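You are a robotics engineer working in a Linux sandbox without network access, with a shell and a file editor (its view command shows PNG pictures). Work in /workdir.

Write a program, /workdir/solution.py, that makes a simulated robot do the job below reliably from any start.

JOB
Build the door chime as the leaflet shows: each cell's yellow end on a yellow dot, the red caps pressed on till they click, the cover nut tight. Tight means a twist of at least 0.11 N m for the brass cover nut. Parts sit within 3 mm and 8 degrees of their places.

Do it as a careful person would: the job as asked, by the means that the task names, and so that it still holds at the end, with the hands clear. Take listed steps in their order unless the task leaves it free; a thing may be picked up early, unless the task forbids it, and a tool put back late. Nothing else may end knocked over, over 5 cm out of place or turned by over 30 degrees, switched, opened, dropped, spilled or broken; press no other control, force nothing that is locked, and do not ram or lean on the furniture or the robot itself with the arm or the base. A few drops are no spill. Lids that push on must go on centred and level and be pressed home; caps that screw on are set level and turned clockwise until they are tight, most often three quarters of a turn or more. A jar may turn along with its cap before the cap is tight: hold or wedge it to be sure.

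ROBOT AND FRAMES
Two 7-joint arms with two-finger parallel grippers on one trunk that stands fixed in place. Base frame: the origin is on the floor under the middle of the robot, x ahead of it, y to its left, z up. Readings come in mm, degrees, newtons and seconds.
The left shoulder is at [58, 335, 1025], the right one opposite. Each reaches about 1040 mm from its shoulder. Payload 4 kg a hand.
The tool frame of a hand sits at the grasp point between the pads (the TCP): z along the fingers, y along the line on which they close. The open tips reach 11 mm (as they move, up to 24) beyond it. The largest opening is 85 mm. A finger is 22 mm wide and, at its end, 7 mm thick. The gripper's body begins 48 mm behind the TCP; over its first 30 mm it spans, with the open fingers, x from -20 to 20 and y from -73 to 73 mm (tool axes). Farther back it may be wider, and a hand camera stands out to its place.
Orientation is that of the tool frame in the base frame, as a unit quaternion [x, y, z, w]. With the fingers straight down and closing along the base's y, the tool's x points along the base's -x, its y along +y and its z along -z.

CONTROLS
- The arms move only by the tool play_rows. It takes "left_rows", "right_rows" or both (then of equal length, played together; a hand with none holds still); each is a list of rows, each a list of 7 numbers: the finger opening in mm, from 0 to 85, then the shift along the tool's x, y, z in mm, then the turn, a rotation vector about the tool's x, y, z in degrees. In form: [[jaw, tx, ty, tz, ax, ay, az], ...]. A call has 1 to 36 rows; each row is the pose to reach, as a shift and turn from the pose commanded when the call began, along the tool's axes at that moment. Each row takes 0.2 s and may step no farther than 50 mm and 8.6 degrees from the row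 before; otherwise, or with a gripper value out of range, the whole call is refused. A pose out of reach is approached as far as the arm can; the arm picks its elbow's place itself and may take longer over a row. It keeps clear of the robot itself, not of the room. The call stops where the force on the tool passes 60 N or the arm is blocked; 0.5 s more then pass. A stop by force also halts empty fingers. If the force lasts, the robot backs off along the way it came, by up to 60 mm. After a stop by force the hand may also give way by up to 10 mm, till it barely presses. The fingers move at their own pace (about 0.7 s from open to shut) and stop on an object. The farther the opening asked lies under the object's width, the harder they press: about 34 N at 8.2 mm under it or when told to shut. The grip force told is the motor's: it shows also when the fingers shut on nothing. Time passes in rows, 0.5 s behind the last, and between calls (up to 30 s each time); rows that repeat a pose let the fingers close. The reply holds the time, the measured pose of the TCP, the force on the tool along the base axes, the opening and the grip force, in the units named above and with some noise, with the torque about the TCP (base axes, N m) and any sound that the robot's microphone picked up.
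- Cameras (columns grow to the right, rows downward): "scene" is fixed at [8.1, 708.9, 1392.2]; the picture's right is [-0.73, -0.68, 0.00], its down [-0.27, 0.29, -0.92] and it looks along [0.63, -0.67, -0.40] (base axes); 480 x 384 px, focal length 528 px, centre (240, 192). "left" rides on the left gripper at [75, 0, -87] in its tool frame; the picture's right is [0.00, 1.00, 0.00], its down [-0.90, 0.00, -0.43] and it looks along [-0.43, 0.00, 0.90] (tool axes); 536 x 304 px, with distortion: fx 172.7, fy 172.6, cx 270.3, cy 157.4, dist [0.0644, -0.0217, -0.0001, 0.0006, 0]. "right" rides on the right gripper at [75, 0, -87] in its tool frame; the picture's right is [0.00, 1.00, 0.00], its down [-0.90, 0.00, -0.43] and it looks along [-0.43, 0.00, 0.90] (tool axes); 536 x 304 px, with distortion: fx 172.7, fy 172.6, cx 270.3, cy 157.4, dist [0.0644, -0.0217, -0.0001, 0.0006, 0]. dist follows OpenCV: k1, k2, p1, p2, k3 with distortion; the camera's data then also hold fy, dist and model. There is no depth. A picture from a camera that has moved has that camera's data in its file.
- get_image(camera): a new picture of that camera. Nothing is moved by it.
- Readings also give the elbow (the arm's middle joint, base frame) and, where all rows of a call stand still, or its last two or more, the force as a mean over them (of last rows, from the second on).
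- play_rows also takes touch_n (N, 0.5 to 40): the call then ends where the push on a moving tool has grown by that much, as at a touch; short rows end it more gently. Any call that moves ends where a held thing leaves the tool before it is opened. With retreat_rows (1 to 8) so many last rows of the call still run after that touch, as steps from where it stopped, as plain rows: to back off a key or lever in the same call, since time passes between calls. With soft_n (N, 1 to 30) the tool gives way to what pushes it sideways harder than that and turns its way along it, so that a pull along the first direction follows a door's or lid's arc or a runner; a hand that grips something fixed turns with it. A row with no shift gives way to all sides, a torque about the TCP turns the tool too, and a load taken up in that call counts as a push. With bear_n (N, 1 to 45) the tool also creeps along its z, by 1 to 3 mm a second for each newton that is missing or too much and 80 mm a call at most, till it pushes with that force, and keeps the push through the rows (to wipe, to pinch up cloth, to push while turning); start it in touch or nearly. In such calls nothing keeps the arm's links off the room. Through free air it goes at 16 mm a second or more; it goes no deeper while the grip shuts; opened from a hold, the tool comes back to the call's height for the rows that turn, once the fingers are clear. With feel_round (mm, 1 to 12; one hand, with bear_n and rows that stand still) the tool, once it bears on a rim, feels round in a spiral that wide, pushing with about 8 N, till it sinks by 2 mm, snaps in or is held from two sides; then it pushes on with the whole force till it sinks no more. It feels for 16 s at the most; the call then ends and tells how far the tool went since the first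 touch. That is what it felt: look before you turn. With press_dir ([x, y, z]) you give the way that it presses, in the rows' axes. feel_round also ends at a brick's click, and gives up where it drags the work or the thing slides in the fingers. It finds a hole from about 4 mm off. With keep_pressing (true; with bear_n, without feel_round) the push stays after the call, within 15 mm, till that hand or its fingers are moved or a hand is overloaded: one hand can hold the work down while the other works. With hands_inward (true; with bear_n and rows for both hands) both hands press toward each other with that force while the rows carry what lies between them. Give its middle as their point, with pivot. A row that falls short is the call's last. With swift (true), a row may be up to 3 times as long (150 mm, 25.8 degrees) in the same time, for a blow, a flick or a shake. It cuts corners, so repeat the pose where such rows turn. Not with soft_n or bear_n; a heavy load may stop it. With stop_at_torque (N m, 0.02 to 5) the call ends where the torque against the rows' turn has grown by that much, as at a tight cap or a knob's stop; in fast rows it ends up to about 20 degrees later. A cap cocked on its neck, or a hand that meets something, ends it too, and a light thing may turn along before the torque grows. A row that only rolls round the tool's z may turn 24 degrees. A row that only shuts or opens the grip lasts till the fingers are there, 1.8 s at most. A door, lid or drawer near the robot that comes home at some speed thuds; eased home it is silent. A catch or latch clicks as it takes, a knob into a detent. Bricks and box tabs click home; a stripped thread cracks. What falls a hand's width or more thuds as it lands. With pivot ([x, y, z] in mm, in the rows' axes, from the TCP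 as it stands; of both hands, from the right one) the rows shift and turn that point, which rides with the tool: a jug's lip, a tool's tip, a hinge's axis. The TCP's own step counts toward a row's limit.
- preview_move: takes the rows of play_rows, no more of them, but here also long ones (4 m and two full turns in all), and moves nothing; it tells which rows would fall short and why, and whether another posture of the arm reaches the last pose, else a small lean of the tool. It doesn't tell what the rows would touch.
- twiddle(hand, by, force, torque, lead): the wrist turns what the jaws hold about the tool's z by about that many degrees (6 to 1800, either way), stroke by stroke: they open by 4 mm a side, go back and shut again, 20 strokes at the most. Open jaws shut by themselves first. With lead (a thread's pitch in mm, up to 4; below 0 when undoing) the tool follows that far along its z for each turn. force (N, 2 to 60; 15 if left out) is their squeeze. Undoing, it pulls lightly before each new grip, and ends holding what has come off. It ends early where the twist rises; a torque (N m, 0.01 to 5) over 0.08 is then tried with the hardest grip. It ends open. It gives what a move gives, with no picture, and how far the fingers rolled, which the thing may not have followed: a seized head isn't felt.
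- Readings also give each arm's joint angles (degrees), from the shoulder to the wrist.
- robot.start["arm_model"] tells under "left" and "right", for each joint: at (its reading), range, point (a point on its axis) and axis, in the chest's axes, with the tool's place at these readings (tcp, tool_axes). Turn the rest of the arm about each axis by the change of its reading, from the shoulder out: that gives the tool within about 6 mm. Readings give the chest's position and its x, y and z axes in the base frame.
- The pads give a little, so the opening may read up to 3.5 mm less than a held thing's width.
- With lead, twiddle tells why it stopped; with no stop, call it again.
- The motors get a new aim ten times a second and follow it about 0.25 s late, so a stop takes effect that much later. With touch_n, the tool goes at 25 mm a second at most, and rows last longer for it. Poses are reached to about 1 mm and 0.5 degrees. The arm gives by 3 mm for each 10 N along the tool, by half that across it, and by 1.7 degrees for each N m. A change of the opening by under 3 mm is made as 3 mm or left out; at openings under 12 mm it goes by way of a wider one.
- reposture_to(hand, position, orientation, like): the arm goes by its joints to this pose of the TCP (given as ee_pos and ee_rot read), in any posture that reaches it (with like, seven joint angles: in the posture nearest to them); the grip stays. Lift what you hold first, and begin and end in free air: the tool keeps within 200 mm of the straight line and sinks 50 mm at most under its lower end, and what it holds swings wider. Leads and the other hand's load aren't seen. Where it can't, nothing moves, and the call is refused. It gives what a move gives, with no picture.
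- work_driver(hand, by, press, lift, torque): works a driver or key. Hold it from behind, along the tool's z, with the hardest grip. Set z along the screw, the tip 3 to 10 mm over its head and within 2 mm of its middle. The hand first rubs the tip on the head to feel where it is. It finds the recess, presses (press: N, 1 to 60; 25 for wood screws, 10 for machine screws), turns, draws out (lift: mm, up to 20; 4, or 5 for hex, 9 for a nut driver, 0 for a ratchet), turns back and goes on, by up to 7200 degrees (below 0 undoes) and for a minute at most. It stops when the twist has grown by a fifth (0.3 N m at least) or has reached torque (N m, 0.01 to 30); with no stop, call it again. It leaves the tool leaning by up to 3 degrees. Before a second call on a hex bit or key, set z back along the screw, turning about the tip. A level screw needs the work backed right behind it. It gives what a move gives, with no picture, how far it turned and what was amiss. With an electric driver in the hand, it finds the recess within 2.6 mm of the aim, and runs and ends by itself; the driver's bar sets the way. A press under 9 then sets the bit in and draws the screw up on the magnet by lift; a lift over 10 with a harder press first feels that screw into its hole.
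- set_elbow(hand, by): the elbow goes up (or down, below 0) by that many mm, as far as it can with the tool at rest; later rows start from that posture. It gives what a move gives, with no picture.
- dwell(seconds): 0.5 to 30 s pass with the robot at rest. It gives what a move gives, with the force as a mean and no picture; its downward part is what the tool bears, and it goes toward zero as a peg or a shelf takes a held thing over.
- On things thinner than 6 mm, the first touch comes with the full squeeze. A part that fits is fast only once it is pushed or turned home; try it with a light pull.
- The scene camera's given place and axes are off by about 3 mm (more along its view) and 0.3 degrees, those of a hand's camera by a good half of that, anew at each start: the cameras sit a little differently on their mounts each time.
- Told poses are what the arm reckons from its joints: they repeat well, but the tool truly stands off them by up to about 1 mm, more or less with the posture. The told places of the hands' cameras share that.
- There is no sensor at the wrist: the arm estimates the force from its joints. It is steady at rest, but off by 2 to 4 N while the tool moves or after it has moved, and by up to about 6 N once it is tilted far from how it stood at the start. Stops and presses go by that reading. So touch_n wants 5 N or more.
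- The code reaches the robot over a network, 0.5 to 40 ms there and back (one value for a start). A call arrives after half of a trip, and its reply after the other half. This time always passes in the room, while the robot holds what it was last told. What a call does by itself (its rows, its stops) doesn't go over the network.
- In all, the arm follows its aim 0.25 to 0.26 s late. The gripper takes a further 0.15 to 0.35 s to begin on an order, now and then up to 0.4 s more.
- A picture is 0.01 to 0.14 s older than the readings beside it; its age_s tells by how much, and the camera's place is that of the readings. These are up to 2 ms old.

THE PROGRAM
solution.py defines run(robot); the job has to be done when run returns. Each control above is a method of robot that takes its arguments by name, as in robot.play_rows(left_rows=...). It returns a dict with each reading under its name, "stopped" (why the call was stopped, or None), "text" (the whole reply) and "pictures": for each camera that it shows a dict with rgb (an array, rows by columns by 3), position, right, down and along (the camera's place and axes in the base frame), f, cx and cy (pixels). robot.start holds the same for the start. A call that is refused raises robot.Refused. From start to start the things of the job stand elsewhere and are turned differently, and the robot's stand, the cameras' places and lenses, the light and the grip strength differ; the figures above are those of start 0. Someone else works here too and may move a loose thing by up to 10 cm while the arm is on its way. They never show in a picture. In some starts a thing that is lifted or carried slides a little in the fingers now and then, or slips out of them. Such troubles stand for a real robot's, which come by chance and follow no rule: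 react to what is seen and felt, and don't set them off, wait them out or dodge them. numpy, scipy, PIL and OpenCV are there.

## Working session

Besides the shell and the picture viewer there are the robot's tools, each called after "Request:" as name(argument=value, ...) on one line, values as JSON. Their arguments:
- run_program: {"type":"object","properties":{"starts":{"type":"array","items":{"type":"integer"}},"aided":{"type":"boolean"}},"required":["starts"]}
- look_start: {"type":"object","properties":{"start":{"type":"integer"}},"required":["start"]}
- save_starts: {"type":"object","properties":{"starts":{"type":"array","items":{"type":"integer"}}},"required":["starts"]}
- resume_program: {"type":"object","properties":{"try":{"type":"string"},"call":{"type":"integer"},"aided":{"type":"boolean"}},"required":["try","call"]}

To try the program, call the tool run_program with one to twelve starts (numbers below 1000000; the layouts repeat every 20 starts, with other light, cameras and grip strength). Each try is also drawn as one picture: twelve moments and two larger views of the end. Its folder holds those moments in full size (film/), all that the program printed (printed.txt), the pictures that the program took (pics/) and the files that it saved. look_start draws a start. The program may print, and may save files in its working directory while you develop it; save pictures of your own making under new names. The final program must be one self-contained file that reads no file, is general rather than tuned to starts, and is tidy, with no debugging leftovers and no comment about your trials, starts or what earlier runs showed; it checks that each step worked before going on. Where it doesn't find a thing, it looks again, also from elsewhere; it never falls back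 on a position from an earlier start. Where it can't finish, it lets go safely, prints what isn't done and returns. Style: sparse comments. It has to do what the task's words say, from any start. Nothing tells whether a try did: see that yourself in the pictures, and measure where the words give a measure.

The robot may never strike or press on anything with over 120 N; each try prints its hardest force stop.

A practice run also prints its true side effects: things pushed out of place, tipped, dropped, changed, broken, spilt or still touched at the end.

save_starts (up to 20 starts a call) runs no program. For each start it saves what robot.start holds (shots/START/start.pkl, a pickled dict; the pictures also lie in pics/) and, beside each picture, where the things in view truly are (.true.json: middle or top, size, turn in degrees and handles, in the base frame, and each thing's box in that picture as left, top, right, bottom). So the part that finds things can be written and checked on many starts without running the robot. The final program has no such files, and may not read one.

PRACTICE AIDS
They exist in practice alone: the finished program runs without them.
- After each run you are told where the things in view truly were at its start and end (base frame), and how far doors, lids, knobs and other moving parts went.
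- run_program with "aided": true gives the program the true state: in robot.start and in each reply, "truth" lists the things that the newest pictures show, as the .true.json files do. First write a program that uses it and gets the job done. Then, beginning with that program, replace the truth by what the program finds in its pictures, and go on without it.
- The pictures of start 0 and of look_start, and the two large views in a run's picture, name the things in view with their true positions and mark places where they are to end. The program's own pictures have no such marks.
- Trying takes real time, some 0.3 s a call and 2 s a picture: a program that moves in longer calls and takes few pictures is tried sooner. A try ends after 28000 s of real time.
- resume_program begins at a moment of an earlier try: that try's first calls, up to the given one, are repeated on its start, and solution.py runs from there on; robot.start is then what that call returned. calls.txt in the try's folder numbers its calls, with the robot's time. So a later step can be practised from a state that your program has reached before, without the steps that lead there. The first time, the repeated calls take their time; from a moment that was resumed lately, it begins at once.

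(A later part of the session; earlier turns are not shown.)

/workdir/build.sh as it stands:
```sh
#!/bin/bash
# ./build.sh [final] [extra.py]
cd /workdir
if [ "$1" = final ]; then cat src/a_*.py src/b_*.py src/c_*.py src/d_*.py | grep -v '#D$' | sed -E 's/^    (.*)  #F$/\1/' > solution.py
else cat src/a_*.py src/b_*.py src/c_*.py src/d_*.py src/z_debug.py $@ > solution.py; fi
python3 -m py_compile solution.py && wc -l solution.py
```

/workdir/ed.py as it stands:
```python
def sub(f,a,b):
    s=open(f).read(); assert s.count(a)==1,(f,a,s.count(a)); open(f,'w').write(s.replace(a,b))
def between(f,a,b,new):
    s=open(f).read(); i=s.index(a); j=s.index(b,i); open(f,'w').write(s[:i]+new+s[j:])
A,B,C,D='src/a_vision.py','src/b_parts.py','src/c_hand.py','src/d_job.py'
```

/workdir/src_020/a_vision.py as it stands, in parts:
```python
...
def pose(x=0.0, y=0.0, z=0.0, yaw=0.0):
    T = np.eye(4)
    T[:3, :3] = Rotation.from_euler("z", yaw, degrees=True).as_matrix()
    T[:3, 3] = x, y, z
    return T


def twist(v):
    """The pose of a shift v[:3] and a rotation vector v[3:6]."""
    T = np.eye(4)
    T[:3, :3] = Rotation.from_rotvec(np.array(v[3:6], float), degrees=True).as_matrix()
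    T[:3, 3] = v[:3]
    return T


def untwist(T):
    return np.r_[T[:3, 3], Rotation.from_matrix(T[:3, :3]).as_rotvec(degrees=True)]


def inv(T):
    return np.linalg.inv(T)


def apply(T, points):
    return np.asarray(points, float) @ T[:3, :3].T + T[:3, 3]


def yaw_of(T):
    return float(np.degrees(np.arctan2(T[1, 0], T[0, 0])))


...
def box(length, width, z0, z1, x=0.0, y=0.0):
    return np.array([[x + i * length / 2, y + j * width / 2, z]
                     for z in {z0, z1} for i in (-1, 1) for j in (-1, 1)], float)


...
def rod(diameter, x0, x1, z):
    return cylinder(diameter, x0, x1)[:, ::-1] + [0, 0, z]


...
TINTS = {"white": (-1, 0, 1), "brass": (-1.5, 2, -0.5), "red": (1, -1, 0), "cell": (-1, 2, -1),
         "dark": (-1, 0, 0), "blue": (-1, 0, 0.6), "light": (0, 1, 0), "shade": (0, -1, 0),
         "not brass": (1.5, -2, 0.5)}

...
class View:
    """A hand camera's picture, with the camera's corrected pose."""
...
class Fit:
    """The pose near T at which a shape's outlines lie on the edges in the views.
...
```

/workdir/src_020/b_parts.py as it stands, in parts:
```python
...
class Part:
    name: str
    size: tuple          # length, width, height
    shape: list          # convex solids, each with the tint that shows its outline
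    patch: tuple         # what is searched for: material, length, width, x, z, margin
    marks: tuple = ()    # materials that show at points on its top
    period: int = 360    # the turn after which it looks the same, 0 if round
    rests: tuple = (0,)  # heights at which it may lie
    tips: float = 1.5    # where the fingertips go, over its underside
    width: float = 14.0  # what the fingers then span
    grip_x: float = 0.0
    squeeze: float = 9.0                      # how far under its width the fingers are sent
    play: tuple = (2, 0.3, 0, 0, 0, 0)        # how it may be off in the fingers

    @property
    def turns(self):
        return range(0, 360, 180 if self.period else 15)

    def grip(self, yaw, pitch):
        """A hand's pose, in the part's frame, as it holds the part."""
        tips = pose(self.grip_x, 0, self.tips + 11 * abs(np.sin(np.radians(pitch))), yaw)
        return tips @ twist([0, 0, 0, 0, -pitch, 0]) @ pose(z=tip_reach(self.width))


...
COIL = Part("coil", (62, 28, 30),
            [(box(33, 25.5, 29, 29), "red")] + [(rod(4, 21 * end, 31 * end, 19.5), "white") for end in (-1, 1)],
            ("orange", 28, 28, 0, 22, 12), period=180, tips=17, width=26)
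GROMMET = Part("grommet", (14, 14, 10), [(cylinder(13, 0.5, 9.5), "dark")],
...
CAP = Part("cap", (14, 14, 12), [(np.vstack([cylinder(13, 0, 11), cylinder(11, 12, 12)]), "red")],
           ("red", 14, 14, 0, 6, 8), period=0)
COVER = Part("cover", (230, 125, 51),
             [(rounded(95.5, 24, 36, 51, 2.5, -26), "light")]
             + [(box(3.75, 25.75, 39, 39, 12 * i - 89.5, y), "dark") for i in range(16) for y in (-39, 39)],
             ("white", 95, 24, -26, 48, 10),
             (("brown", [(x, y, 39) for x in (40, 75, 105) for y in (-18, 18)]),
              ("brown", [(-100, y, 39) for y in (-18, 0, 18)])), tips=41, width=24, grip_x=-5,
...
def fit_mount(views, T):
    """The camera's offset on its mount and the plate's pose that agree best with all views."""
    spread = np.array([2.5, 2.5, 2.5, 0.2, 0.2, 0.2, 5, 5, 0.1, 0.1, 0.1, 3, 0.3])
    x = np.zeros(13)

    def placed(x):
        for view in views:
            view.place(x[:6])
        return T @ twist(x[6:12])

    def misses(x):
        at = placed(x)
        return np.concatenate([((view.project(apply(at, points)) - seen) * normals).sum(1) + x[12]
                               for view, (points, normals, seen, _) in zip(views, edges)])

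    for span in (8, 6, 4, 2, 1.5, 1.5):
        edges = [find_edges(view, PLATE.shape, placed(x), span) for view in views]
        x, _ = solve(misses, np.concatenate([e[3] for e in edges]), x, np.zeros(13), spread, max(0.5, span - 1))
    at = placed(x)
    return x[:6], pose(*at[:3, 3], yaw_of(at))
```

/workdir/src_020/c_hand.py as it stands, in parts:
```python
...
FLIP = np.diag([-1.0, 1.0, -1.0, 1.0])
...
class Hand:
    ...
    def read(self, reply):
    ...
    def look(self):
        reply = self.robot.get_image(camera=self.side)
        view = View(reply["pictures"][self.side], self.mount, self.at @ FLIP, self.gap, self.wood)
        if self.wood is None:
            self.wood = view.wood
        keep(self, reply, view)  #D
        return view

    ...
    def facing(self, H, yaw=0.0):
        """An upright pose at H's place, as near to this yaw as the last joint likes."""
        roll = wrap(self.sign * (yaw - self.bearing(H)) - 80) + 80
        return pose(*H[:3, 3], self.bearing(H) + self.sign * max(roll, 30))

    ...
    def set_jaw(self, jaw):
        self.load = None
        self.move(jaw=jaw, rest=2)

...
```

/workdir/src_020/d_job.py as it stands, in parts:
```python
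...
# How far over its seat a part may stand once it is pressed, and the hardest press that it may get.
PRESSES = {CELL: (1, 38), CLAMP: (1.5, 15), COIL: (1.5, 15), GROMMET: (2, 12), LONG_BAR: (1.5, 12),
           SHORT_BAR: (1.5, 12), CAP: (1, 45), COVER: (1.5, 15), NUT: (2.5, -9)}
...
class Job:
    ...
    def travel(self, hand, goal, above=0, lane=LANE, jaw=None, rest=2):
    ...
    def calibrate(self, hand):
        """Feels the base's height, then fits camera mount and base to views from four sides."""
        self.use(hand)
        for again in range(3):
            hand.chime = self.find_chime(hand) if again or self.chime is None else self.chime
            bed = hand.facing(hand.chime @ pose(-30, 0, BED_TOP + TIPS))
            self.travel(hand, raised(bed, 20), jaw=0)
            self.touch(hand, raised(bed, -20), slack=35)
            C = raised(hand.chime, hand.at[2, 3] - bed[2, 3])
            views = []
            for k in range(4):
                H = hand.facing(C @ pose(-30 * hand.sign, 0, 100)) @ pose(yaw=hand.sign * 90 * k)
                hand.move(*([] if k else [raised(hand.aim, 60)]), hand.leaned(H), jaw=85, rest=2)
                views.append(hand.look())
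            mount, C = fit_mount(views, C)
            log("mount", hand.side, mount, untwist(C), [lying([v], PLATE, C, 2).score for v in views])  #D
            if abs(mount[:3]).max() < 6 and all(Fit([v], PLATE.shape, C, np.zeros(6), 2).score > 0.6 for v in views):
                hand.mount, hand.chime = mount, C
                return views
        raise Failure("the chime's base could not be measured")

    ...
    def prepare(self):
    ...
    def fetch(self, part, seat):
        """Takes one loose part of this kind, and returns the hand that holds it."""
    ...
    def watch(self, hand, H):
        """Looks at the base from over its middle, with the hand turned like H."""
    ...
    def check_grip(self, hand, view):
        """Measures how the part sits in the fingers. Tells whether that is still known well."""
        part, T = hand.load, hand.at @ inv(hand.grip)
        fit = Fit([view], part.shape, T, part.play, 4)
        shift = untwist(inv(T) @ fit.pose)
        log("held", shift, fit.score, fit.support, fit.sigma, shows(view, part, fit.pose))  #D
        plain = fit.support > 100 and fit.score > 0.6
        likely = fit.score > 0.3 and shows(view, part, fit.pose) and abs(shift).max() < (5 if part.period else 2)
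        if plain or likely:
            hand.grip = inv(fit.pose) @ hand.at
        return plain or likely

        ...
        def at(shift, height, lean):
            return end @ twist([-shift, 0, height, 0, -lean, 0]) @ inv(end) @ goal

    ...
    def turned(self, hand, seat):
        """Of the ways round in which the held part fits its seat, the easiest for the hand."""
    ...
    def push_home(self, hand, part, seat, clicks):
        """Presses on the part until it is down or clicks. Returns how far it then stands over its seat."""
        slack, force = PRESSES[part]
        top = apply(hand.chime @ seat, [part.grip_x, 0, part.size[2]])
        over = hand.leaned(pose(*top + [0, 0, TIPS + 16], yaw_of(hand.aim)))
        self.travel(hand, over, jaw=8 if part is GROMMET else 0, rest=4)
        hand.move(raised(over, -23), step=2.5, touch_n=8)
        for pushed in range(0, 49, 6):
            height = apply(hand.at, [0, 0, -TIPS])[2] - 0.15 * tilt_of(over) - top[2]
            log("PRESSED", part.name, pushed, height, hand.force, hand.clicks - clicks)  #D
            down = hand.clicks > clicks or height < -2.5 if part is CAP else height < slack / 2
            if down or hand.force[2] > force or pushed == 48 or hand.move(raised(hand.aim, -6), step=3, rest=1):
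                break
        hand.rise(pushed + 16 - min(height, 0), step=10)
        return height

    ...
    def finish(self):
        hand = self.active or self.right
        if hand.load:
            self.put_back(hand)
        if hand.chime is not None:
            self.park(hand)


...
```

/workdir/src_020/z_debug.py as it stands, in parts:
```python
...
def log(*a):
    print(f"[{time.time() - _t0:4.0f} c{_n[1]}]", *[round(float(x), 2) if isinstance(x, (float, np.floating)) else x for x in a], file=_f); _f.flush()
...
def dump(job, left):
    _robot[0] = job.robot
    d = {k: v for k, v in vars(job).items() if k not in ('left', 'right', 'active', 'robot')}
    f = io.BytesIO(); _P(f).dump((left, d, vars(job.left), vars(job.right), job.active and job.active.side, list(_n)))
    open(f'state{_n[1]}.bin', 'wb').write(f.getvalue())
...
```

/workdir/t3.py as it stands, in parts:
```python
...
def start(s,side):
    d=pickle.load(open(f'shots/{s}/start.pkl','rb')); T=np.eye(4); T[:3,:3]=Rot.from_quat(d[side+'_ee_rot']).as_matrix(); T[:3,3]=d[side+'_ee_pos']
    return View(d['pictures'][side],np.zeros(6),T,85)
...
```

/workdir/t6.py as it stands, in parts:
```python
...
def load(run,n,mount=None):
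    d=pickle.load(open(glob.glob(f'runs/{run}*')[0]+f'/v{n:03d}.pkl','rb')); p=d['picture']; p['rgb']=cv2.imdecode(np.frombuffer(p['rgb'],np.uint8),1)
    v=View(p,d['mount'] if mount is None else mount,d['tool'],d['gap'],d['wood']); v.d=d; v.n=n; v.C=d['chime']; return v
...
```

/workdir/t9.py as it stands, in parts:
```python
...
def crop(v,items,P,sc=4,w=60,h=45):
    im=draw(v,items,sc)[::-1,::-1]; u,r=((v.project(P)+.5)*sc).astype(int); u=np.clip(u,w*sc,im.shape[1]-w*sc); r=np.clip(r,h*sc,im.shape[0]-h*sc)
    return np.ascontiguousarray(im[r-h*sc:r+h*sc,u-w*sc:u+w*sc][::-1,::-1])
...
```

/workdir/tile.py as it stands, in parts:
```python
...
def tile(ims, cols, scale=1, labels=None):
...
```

```bash
cd /workdir && f() { sed -E 's/^\[ *[0-9]+ (c[0-9]+)\] /\1 /; s/ +/ /g; s/err \[[^]]*\] //' | cut -c1-${1:-260}; }; for s in 20 21 22 23 24 25 26 27 28 30 31; do awk '/STEP/{n++} n==6' runs/020_start$s/log.txt | grep -E "held|DOWN" | f 100 | sed "s/^/$s /"; done; cat > t21.py <<'E'
from t9 import *
import re
ims=[];lab=[]
for s in (24,30,31,20,25,27):
  run=f'020_start{s}'
  ns=[int(m) for m in re.findall(r'view (\d+) \w+ offer coil',open(f'runs/{run}/log.txt').read())]
  for n in ns[:1]+ns[3:]:
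    v=load(run,n); T=v.tool@FLIP@inv(COIL.grip(0,0)); f=Fit([v],COIL.shape,T,COIL.play,4)
    ims.append(crop(v,[(COIL.shape,f.pose)],apply(T,[0,0,25]),sc=4,w=42,h=48)); lab.append(f'{s} {n} {f.score:.2f}')
cv2.imwrite('mine/o.png',tile(ims,4,1.0,lab))
E
python3 t21.py
```

```text
20 c179 held [-0.39 -0.05 -0. -0. 0. 0. ] 0.46 32 [0.14 0.21 0. 0. 0. 0. ] True
20 c184 DOWN coil 0 [-0.1 -0.42 -0. ] [-0.1 -2. 5.9]
21 c172 held [-0.85 0.03 0. -0. 0. -0. ] 0.39 27 [0.18 0.16 0. 0. 0. 0. ] True
21 c177 DOWN coil 0 [ 0.09 -0.16 -0.2 ] [1.8 0.1 0.7]
22 c164 held [ 0.08 -0.06 0. 0. 0. 0. ] 0.44 31 [0.15 0.26 0. 0. 0. 0. ] True
22 c169 DOWN coil 0 [-0.57 -0.08 0.1 ] [-1.6 0. 6.6]
23 c163 held [ 0.14 -0.03 -0. -0. 0. 0. ] 0.42 32 [0.12 0.3 0. 0. 0. 0. ] True
23 c168 DOWN coil 0 [-0.05 0.11 -0.2 ] [-1.9 -1.2 1.5]
24 c164 held [-3.64 0.1 0. -0. -0. 0. ] 0.24 18 [0.26 0.24 0. 0. 0. 0. ] True
24 c176 held [-3.63 0.15 0. -0. -0. 0. ] 0.29 22 [0.27 0.21 0. 0. 0. 0. ] True
24 c188 held [ 0.5 0.03 -0. -0. -0. 0. ] 0.29 20 [0.17 0.25 0. 0. 0. 0. ] True
24 c200 held [ 0.47 0.07 0. -0. 0. -0. ] 0.51 36 [0.11 0.2 0. 0. 0. 0. ] True
24 c205 DOWN coil 0 [ 0.07 -0.03 -0. ] [-1. -0.8 1.4]
25 c165 held [-0.97 0.08 -0. -0. -0. 0. ] 0.51 37 [0.11 0.2 0. 0. 0. 0. ] True
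25 c172 DOWN coil 1 [-0.35 -0.43 -0.1 ] [-2.1 -4.7 1.6]
26 c160 held [-0.74 -0.13 0. 0. 0. 0. ] 0.33 24 [0.17 0.25 0. 0. 0. 0. ] True
26 c165 DOWN coil 0 [-0.09 0.19 0.2 ] [-1.1 -1.1 6.8]
27 c168 held [ 1.13 -0.13 -0. 0. -0. -0. ] 0.45 33 [0.11 0.21 0. 0. 0. 0. ] True
27 c173 DOWN coil 0 [-0.15 -0.25 0.1 ] [-2.4 -1.3 4.9]
28 c165 held [ 0.83 0.21 -0. -0. -0. 0. ] 0.51 38 [0.1 0.19 0. 0. 0. 0. ] True
28 c170 DOWN coil 0 [-0.57 0.5 0.1 ] [-1.9 -0.2 5.6]
30 c169 held [-0.37 0.19 0. -0. 0. 0. ] 0.16 12 [0.29 0.22 0. 0. 0. 0. ] True
30 c181 held [-1.17 -0.07 -0. 0. -0. 0. ] 0.43 32 [0.13 0.23 0. 0. 0. 0. ] True
30 c188 DOWN coil 1 [-0.28 0.12 -0.1 ] [-1.6 0.6 3.1]
31 c163 held [-3.87 0.18 0. -0. -0. 0. ] 0.29 21 [0.22 0.23 0. 0. 0. 0. ] True
31 c176 held [-0.3 0.26 0. -0. -0. 0. ] 0.49 35 [0.13 0.16 0. 0. 0. 0. ] True
31 c181 DOWN coil 0 [ 0.17 -0.16 0.1 ] [-0.9 0.3 6. ]
```

View /workdir/mine/o.png

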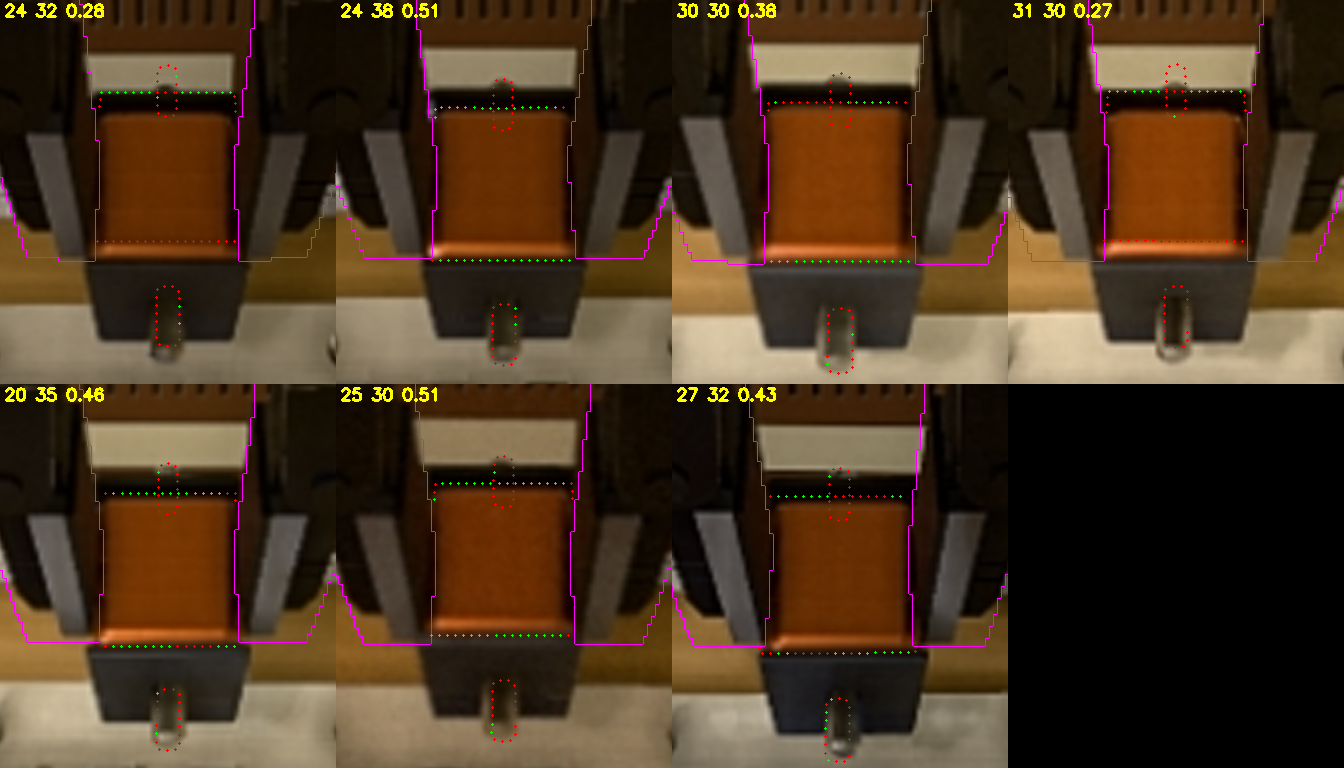

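```bash
cd /workdir && cat > t22.py <<'E'
from t9 import *
import re,glob
V=[];H=[]
for run in sorted(glob.glob('runs/020_start*'))+['runs/017_start0']:
    run=run[5:]; txt=open(f'runs/{run}/log.txt').read()
    V+=[(run,load(run,int(m))) for m in re.findall(r'view (\d+) \w+ offer coil',txt)]
    H+=[(run,load(run,int(m))) for m in re.findall(r'view (\d+) \w+ hover coil',txt)]
TINTS['R']=(1,0,0)
t0=View.tint
View.tint=lambda s,n: np.maximum(t0(s,'red'),-0.02) if n=='W' else t0(s,n)
pl=[(rod(4, 21 * end, 31 * end, 19.5), "white") for end in (-1, 1)]
shapes={'old':COIL.shape,'W33':[(box(33,25.5,29,29),'W')],'W32':[(box(32,25.5,29,29),'W')],'W31':[(box(31,25.5,29,29),'W')],'W32p':[(box(32,25.5,29,29),'W')]+pl,'R32':[(box(32,25.5,29,29),'R')]}
print(list(shapes))
for run,v in V:
    T=v.tool@FLIP@inv(COIL.grip(0,0)); o=[]
    for k,s in shapes.items():
        f=Fit([v],s,T,COIL.play,4); o.append('%5.1f %.2f %4.1f'%(untwist(inv(T)@f.pose)[0],f.score,f.swell))
    print(run[-7:],' | '.join(o))
print()
for run,v in H:
    T=v.tool@FLIP; T=pose(*T[:2,3],v.C[2,3],yaw_of(T)); o=[]
    for k,s in shapes.items():
        if k[0]=='R' or k=='W31': continue
        f=Fit([v],s,T,[6,6,0,0,0,6],4); d=untwist(inv(T)@f.pose); o.append('%4.1f %4.1f %4.1f %.2f'%(d[0],d[1],d[5],f.score))
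    print(run[-7:],' | '.join(o))
E
python3 t22.py
```

```text
['old', 'W33', 'W32', 'W31', 'W32p', 'R32']
start20  -0.8 0.46 -0.3 |  -0.6 0.86 -0.3 |  -0.7 0.83  0.1 |  -1.1 0.41  0.1 |  -0.7 0.49  0.1 |  -0.8 0.94 -0.6
start21   1.1 0.40 -0.0 |   1.2 0.51 -0.1 |   0.4 0.89 -0.5 |   0.2 0.89 -0.1 |   0.6 0.46 -0.2 |   0.8 0.91 -0.7
start22  -0.4 0.41  0.2 |  -0.3 0.81  0.2 |  -1.1 0.82 -0.1 |  -1.3 0.86  0.2 |  -1.1 0.45 -0.2 |  -0.4 0.97 -0.3
start23  -0.2 0.41 -0.2 |  -0.0 0.79 -0.3 |  -0.2 0.85  0.1 |  -0.6 0.58  0.2 |  -0.2 0.42  0.1 |  -0.2 0.87 -0.5
start24   3.2 0.28  0.2 |  -0.6 0.89 -0.1 |  -0.7 0.92  0.4 |  -1.6 0.83 -0.2 |  -0.7 0.55  0.4 |  -0.7 0.92 -0.5
start24   2.0 0.15  0.1 |  -0.3 0.94 -0.4 |  -0.3 0.89  0.1 |  -0.4 0.89  0.5 |  -0.3 0.52  0.1 |  -0.5 0.94 -0.8
start24   2.8 0.25  0.1 |  -1.2 0.94 -0.0 |  -1.3 0.88  0.4 |  -2.3 0.83 -0.2 |  -1.3 0.52  0.4 |  -1.2 0.88 -0.5
start24  -0.4 0.51  0.2 |  -0.3 0.94  0.1 |  -0.4 0.86  0.6 |  -1.5 0.92 -0.1 |  -0.4 0.48  0.6 |  -0.4 0.92 -0.3
start25   1.5 0.51 -0.2 |   1.6 0.88 -0.2 |   1.5 0.87  0.2 |   1.4 0.89  0.7 |   1.5 0.54  0.3 |   1.5 0.87 -0.7
start26   0.9 0.33  0.0 |   1.0 0.60  0.1 |   0.4 0.72 -0.1 |   0.2 0.73  0.2 |   0.3 0.40 -0.1 |   0.9 0.89 -0.2
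start27  -2.0 0.43 -0.5 |  -1.9 0.76 -0.5 |  -2.1 0.86 -0.1 |  -2.2 0.86  0.4 |  -2.1 0.47 -0.0 |  -2.0 0.92 -0.8
start28  -0.1 0.52 -0.3 |  -0.2 0.86 -0.3 |  -0.1 0.78  0.1 |   0.1 0.67  0.4 |  -0.1 0.57  0.1 |  -0.5 0.94 -0.2
start30  -0.2 0.38  0.1 |  -0.3 0.71 -0.1 |  -0.9 0.68 -0.3 |  -1.2 0.92  0.1 |  -0.7 0.31 -0.0 |  -0.3 0.92 -0.4
start30   1.5 0.42 -0.1 |   1.6 0.80 -0.2 |   1.4 0.68  0.3 |   0.6 0.87 -0.2 |   1.4 0.42  0.2 |   1.4 0.88 -0.4
start31   3.3 0.27  0.5 |  -0.2 0.86 -0.1 |  -0.4 0.75  0.2 |  -1.2 0.89 -0.2 |  -0.3 0.56  0.4 |  -0.3 0.86 -0.6
start31   0.2 0.46  0.1 |   0.2 0.76  0.0 |  -0.7 0.81 -0.5 |  -0.8 0.89 -0.0 |  -0.4 0.36 -0.1 |   0.2 0.84 -0.3
_start0   1.7 0.20  0.1 |  -6.3 0.36 -0.2 |  -0.0 0.00  0.0 |  -0.0 0.00  0.0 |   1.7 0.20  0.1 |  -1.0 0.11 -0.0
_start0  -2.4 0.55 -0.0 |  -2.4 0.82 -0.0 |  -2.6 0.79  0.3 |  -3.3 0.66  0.1 |  -2.6 0.50  0.3 |  -2.4 0.89 -0.3

start20  0.0 -1.1 -1.1 0.64 | -0.3 -1.1 -1.0 0.85 | -0.5 -1.1 -0.6 0.93 | -0.5 -1.1 -1.0 0.74
start21 -0.1  0.8  0.2 0.66 | -0.1  0.7  0.5 0.93 | -0.5  0.7  0.5 0.80 | -0.6  0.7  0.2 0.65
start22 -1.2  0.5 -0.7 0.69 | -1.1  0.6 -0.8 0.92 | -1.5  0.6 -0.9 0.85 | -1.6  0.6 -0.7 0.67
start23 -0.1 -0.7 -0.7 0.76 | -0.1 -0.7 -0.2 0.95 | -0.5 -0.7 -0.3 0.84 | -0.5 -0.7 -0.8 0.70
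start24 -1.0 -0.1 -1.9 0.74 | -0.7 -0.0 -1.3 0.83 | -1.1 -0.0 -1.4 0.81 | -1.3 -0.1 -2.0 0.71
start24  1.1 -0.6 -0.9 0.57 |  1.4 -0.6 -1.1 0.67 |  0.7 -0.6 -1.1 0.88 |  0.6 -0.7 -0.8 0.66
start24 -1.0 -1.1 -1.2 0.72 | -0.8 -1.3  0.3 0.80 | -0.9 -1.1 -0.3 0.92 | -0.9 -1.1 -1.4 0.78
start24  0.7 -0.9 -0.6 0.65 |  0.8 -0.8 -0.8 0.87 |  0.2 -0.9 -0.9 0.85 |  0.2 -0.9 -0.6 0.69
start25 -1.6  2.2 -0.2 0.63 | -1.2  2.2 -0.1 0.93 | -0.5  2.1 -0.1 0.72 | -2.1  2.1  0.0 0.61
start26 -1.2  1.7 -0.7 0.74 | -1.1  1.7 -0.5 0.89 | -1.7  1.7 -0.4 0.77 | -1.7  1.7 -0.8 0.70
start27 -1.1  0.9 -1.1 0.76 | -0.9  0.7 -1.4 0.85 | -1.0  0.9 -1.5 0.92 | -1.0  1.0 -1.3 0.72
start28 -1.3  2.2  0.6 0.71 | -1.2  2.2  1.1 0.94 | -1.8  2.2  1.0 0.85 | -1.9  2.2  0.6 0.71
start30  1.1  1.2  0.6 0.74 |  0.8  1.2  0.6 0.97 | -0.0  1.2  0.8 0.76 |  1.0  1.2  0.5 0.63
start30 -0.8  0.9  0.2 0.69 | -0.4  0.9  0.5 0.86 | -0.8  0.9 -0.1 0.87 | -0.8  1.0  0.1 0.70
start31 -0.6  1.3  1.1 0.65 | -0.6  1.3  1.3 0.90 | -1.2  1.3  1.7 0.72 | -0.8  1.3  1.1 0.63
start31  0.0 -0.1 -1.2 0.72 | -0.3 -0.1  0.2 0.93 | -0.7 -0.1 -0.2 0.80 | -0.6 -0.1 -0.7 0.64
_start0  0.6 -0.4 -1.2 0.70 |  0.5 -0.3 -0.6 0.93 |  0.3 -0.4 -1.1 0.85 |  0.3 -0.4 -1.5 0.71
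_start0  1.0 -0.5 -0.6 0.69 |  0.9 -0.5  0.2 0.93 |  0.3 -0.5  0.3 0.77 |  0.2 -0.5 -0.4 0.62
```

```bash
cd /workdir && python3 - <<'E'
import re,glob,collections
for d in sorted(glob.glob('runs/020_start*')):
    t=open(d+'/log.txt').read(); out=collections.OrderedDict()
    for name,p,h,F in re.findall(r'PRESSED ([a-z ]+) (\d+) (\S+) \[([^]]*)\]',t):
        l=out.setdefault(name,[])
        if p=='0': l.append([])
        l[-1].append((float(h),float(F.split()[2])))
    print(d[-2:],'; '.join(k[:5]+' '+' '.join(('%.1f'%a[0][0])+('>%.1f@%d'%a[-1] if len(a)>1 else '') for a in l) for k,l in out.items()))
    print('    ',re.findall(r'rolled: (\S+) \| strokes: (\d+)',t), [re.sub(' +',' ',x) for x in re.findall(r'chime (\[[^]]*\])',t)[-2:]])
E
f() { sed -E 's/^\[ *[0-9]+ (c[0-9]+)\] /\1 /; s/ +/ /g; s/err \[[^]]*\] F \[[^]]*\]//; s/ j [-0-9 ]+spl/ spl/' | cut -c1-${1:-260}; }; grep -B4 -A10 "SLIPPED" runs/020_start28/log.txt | grep -v " view " | f 130
```

```text
20 cell 0.2 -0.1 0.0 -0.1; clamp -0.1; coil -1.3; gromm 0.3 0.0 0.3 0.4; long  -0.2; short -0.1; cap 1.4>-0.6@26 1.1>-0.8@20 1.5>-0.1@32 1.6>-0.1@16; cover -0.1; nut 0.4 0.6
     [('720.0', '5'), ('720.0', '5'), ('720.0', '5'), ('2.0', '2')] ['[0.21 0.27 0.02]', '[ 0.01 -0.12 -0. ]']
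21 cell 0.2 2.4>-0.5@22 3.1>-0.3@20 3.1>-0.8@20; clamp 0.0; coil -1.1; gromm 0.6 0.3 0.3 0.4; long  0.1; short 0.0; cap 1.5>0.1@15 1.7>-0.2@25 1.7>-0.2@17 1.6>0.0@28; cover 0.0; nut 0.6 1.4
     [('720.0', '5'), ('720.0', '5'), ('720.0', '5'), ('11.0', '2')] ['[-0.41 0.22 -0.04]', '[0.29 0.01 0.02]']
22 cell -0.1 2.0>-0.7@16 0.0 1.1>-0.6@14; clamp 0.0; coil -1.0; gromm 0.4 0.2 0.6 0.2; long  0.0; short -0.2; cap 1.4>-0.2@27 1.4>-0.1@13 1.3>-0.2@17 1.4>-0.3@16; cover 0.0; nut 0.4 1.0
     [('720.0', '5'), ('720.0', '5'), ('720.0', '5'), ('31.0', '2')] ['[ 0.04 -0.04 -0.04]', '[ 0.05 -0.12 -0.03]']
23 cell -0.2 2.0>-1.0@24 -0.2 -0.2; clamp -0.1; coil -0.9; gromm 0.3 0.4 0.2 0.2; long  0.1; short 0.1; cap 1.6>-0.1@25 1.6>0.0@17 1.3>-0.4@19 1.6>-0.3@24; cover 0.1; nut 0.4 1.0
     [('720.0', '5'), ('720.0', '5'), ('720.0', '5'), ('11.0', '2')] ['[-0.27 0.46 0.05]', '[ 0.02 -0.38 -0. ]']
24 cell -0.3 -0.4 0.1 0.1; clamp -0.1; coil -0.8; gromm 0.4 0.4 0.4 0.3; long  -0.1; short -0.0; cap 1.5>-0.3@24 1.4>-0.3@27 1.4>-0.1@16 1.5>-0.4@21; cover 0.1; nut 0.3 1.0
     [('720.0', '5'), ('720.0', '5'), ('720.0', '5'), ('1.0', '2')] ['[ 0.48 -0.57 -0.18]', '[-0.05 -0.25 -0.06]']
25 cell 0.0 2.3>-0.6@25 0.1 1.6>-0.5@17; clamp 0.0; coil -1.0; gromm 0.4 0.3 0.4 0.2; long  0.2; short 0.0; cap 1.4>-0.2@29 1.4>-0.1@22 1.5>0.0@18 1.7>-0.2@26; cover 0.0; nut 0.2 1.2
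     [('720.0', '5'), ('720.0', '5'), ('720.0', '5'), ('12.0', '2')] ['[-0.01 -0.21 -0.18]', '[ 0.3 -0.29 -0.02]']
26 cell 0.2 -0.0 -0.0 -0.1; clamp -0.2; coil -1.1; gromm 0.2 0.2 0.4 0.4; long  -0.2; short -0.1; cap 1.5>-0.5@27 1.6>-0.1@25 1.7>0.1@11 1.6>-0.2@19; cover -0.1; nut 0.2 1.1
     [('720.0', '5'), ('720.0', '5'), ('720.0', '5'), ('1.0', '2')] ['[-0.02 0.13 0. ]', '[-0.01 -0.02 -0.04]']
27 cell 2.7>-0.1@15 0.0 2.3>-0.5@17 0.2; clamp -0.2; coil -1.1; gromm 0.3 0.5 0.4 0.5; long  -0.1; short -0.1; cap 1.2>-0.2@13 1.5>-0.3@30 1.4>-0.1@20 1.5>-0.1@19; cover -0.3; nut 0.2 0.9
     [('720.0', '5'), ('720.0', '5'), ('720.0', '5'), ('12.0', '2')] ['[ 0. -0.11 -0.05]', '[ 0.14 -0.17 -0.08]']
28 cell -0.1 0.2 -0.0 -0.1; clamp 0.2; coil -0.8; gromm 0.3 0.2 0.6 0.5; long  -0.0; short -0.0; cap 1.5>-0.1@15 1.6>0.1@13 1.4>-0.2@17 1.7>-0.1@17; cover -0.1; nut 0.3 1.1
     [('720.0', '5'), ('720.0', '5'), ('720.0', '5'), ('35.0', '2')] ['[ 0.24 0.15 -0.19]', '[-0.12 -0.32 -0.02]']
29 
     [] []
30 cell -0.3 1.0>-0.9@16 0.7>0.4@9 -0.4; clamp -0.0; coil -0.9; gromm 0.1 0.1 0.2 0.1; long  -0.1; short -0.0; cap 1.4>-0.3@16 1.5>-0.5@27 1.2>-0.5@25 1.2>-0.5@25; cover -0.2; nut 0.3 1.1
     [('720.0', '5'), ('720.0', '5'), ('720.0', '5'), ('11.0', '2')] ['[ 0.08 0.11 -0. ]', '[-0.15 -0.21 -0.07]']
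31 cell 0.1 1.7>-0.6@14 -0.2 -0.0; clamp 0.3; coil -0.7; gromm 0.4 0.4 0.5 0.3; long  -0.1; short 0.1; cap 1.5>-0.1@17 1.6>-0.1@26 1.6>-0.2@31 1.2>-0.3@30; cover 0.2; nut 0.4 1.5
     [('720.0', '5'), ('720.0', '5'), ('720.0', '5'), ('11.0', '2')] ['[ 0.2 -0.13 -0.06]', '[ 0.16 -0.4 -0.05]']
c398 r at [235.98 208.51 64.5 ] yaw -90 tilt 1.0  gap 34.0 0.1 spl -10 {'touch_n': 7} 
c399 r at [235.98 208.31 64.7 ] yaw -90 tilt 1.0  gap 24.0 33.5 spl -10 
c400 r at [235.19 208.81 76.9 ] yaw -90 tilt 1.6  gap 24.0 33.2 spl -10 
c401 r at [236.29 186.3 137.7 ] yaw -90 tilt 6.3  gap 14.8 0.1 spl -19 stopped in row 3 (right hand): the held thing left the tool
c401 SLIPPED cover
c402 r at [235.38 43.71 129.5 ] yaw -22 tilt 0.2  gap 85.2 0.1 spl 5 
c403 stock cover [([765.0, -277.0], [0.4])]
c403 plan cover right 89.23 [246.74 240.27 0. ] [-5. 0. 64.72 0. 0. 0. ]
c404 r at [ 0.04 40.11 100. ] yaw 0 tilt 0.2  gap 85.2 0.1 spl 18 
c405 chime [-0.04 0.12 0.03] 0.99 149 [0.08 0.07 0.03] -0.16
c406 r at [242.41 237.3 96.9 ] yaw -94 tilt 7.7  gap 34.0 0.1 spl -13 
c407 seen [ 0.16 -17.8 0. 0. -0. -0.16] [0.97288842544317]
```

```bash
cd /workdir && python3 - <<'E'
from ed import *
sub(D,'abs(mount[:3]).max() < 6','abs(mount[:3]).max() < 12')
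sub(A,'''"light": (0, 1, 0), "shade": (0, -1, 0),
         "not brass"''','''"light": (0, 1, 0), "not dark": (1, 0, 0),
         "not brass"''')
sub(B,'''    play: tuple = (2, 0.3, 0, 0, 0, 0)        # how it may be off in the fingers
''','''    play: tuple = (2, 0.3, 0, 0, 0, 0)        # how it may be off in the fingers
    held: list = None                         # its shape there, if the fingers hide much of it
''')
sub(B,'period=180, tips=17, width=26)','period=180, tips=17, width=26,\n            held=[(box(32, 25.5, 29, 29), "not dark")])')
sub(B,'spread = np.array([2.5, 2.5, 2.5,','spread = np.array([2.5, 2.5, 4,')
sub(D,'fit = Fit([view], part.shape, T, part.play, 4)','fit = Fit([view], part.held or part.shape, T, part.play, 4)')
sub(D,'if part is CAP else height < slack / 2','if part is CAP else height < 0.1')
sub(D,'''        slack, force = PRESSES[part]
''','''        force = PRESSES[part][1]
''')
sub(D,'GROMMET: (2, 12)','GROMMET: (2, 5)')
E
grep -n '"shade"' src/*.py
cat > xinj.py <<'E'

import random
class Proxy:
    """practice only: opens the fingers in mid-carry"""
    def __init__(s, r): s.r = r; s.job = None; s.arm = False; s.rng = random.Random(int(r.start['pictures']['scene']['rgb'].astype(int).sum())); s.over = 0.7
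    def __getattr__(s, n): return getattr(s.r, n)
    def play_rows(s, **k):
        key = next(n for n in k if n.endswith('_rows')); h = s.job and s.job.active
        if s.arm and h and h.load and len(k[key]) > 6 and 'touch_n' not in k:
            P = [apply(inv(h.chime) @ h.aim @ FLIP @ twist(r[1:]) @ FLIP, [0, 0, 0]) for r in k[key]]
            idx = [i for i, p in enumerate(P[:-1]) if i > 0]
            on = [i for i in idx if abs(P[i][0]) < 125 and abs(P[i][1]) < 70]
            want = s.rng.random() < s.over
            if on or not want:
                i = s.rng.choice(on if want else idx); s.arm = False
                log('INJECT', h.load.name, P[i])
                k[key] = [r if n < i else [h.load.width + 12] + r[1:] for n, r in enumerate(k[key])][:i + 4]
        return s.r.play_rows(**k)
E
cat > x5.py <<'E'

def run(robot):
    robot = Proxy(robot); job = robot.job = Job(robot); job.prepare()
    steps = list(job.steps())
    a, b = robot.rng.choice([(1, 8), (3, 10), (4, 10), (5, 12), (6, 12), (10, 16), (12, 17), (12, 17)])
    log('STAGE', a, b)
    for k, (name, step) in enumerate(steps[:b]):
        if k < a:
            log('STEP', name); dump(job, len(steps) - k); step(); continue
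        part, seat = step.args
        try:
            hand = job.fetch(part, seat); robot.arm = True
            job.watch(hand, hand.chime @ job.turned(hand, seat) @ hand.grip)
            hand.set_jaw(part.width + 12)
        except Slipped: pass
        except Failure as e: log('FAIL', e); continue
        hand = job.active; robot.arm = False; hand.load = None; job.needed[part] -= part is not COVER
        u, v, _ = apply(inv(job.chime), hand.at[:3, 3]); u = np.clip(u, -350, 280); v = np.clip(v, -20, 30)
        for du, yaw in ((0, 0), (0, 100 * hand.sign), (0, 200 * hand.sign)):
            job.travel(hand, hand.facing(job.chime @ pose(u + du, v, 115), yaw), jaw=85)
            TAG[0] = 'drop ' + part.name; hand.look()
    job.finish()
E
./build.sh xinj.py x5.py
```

```text
1318 solution.py
```

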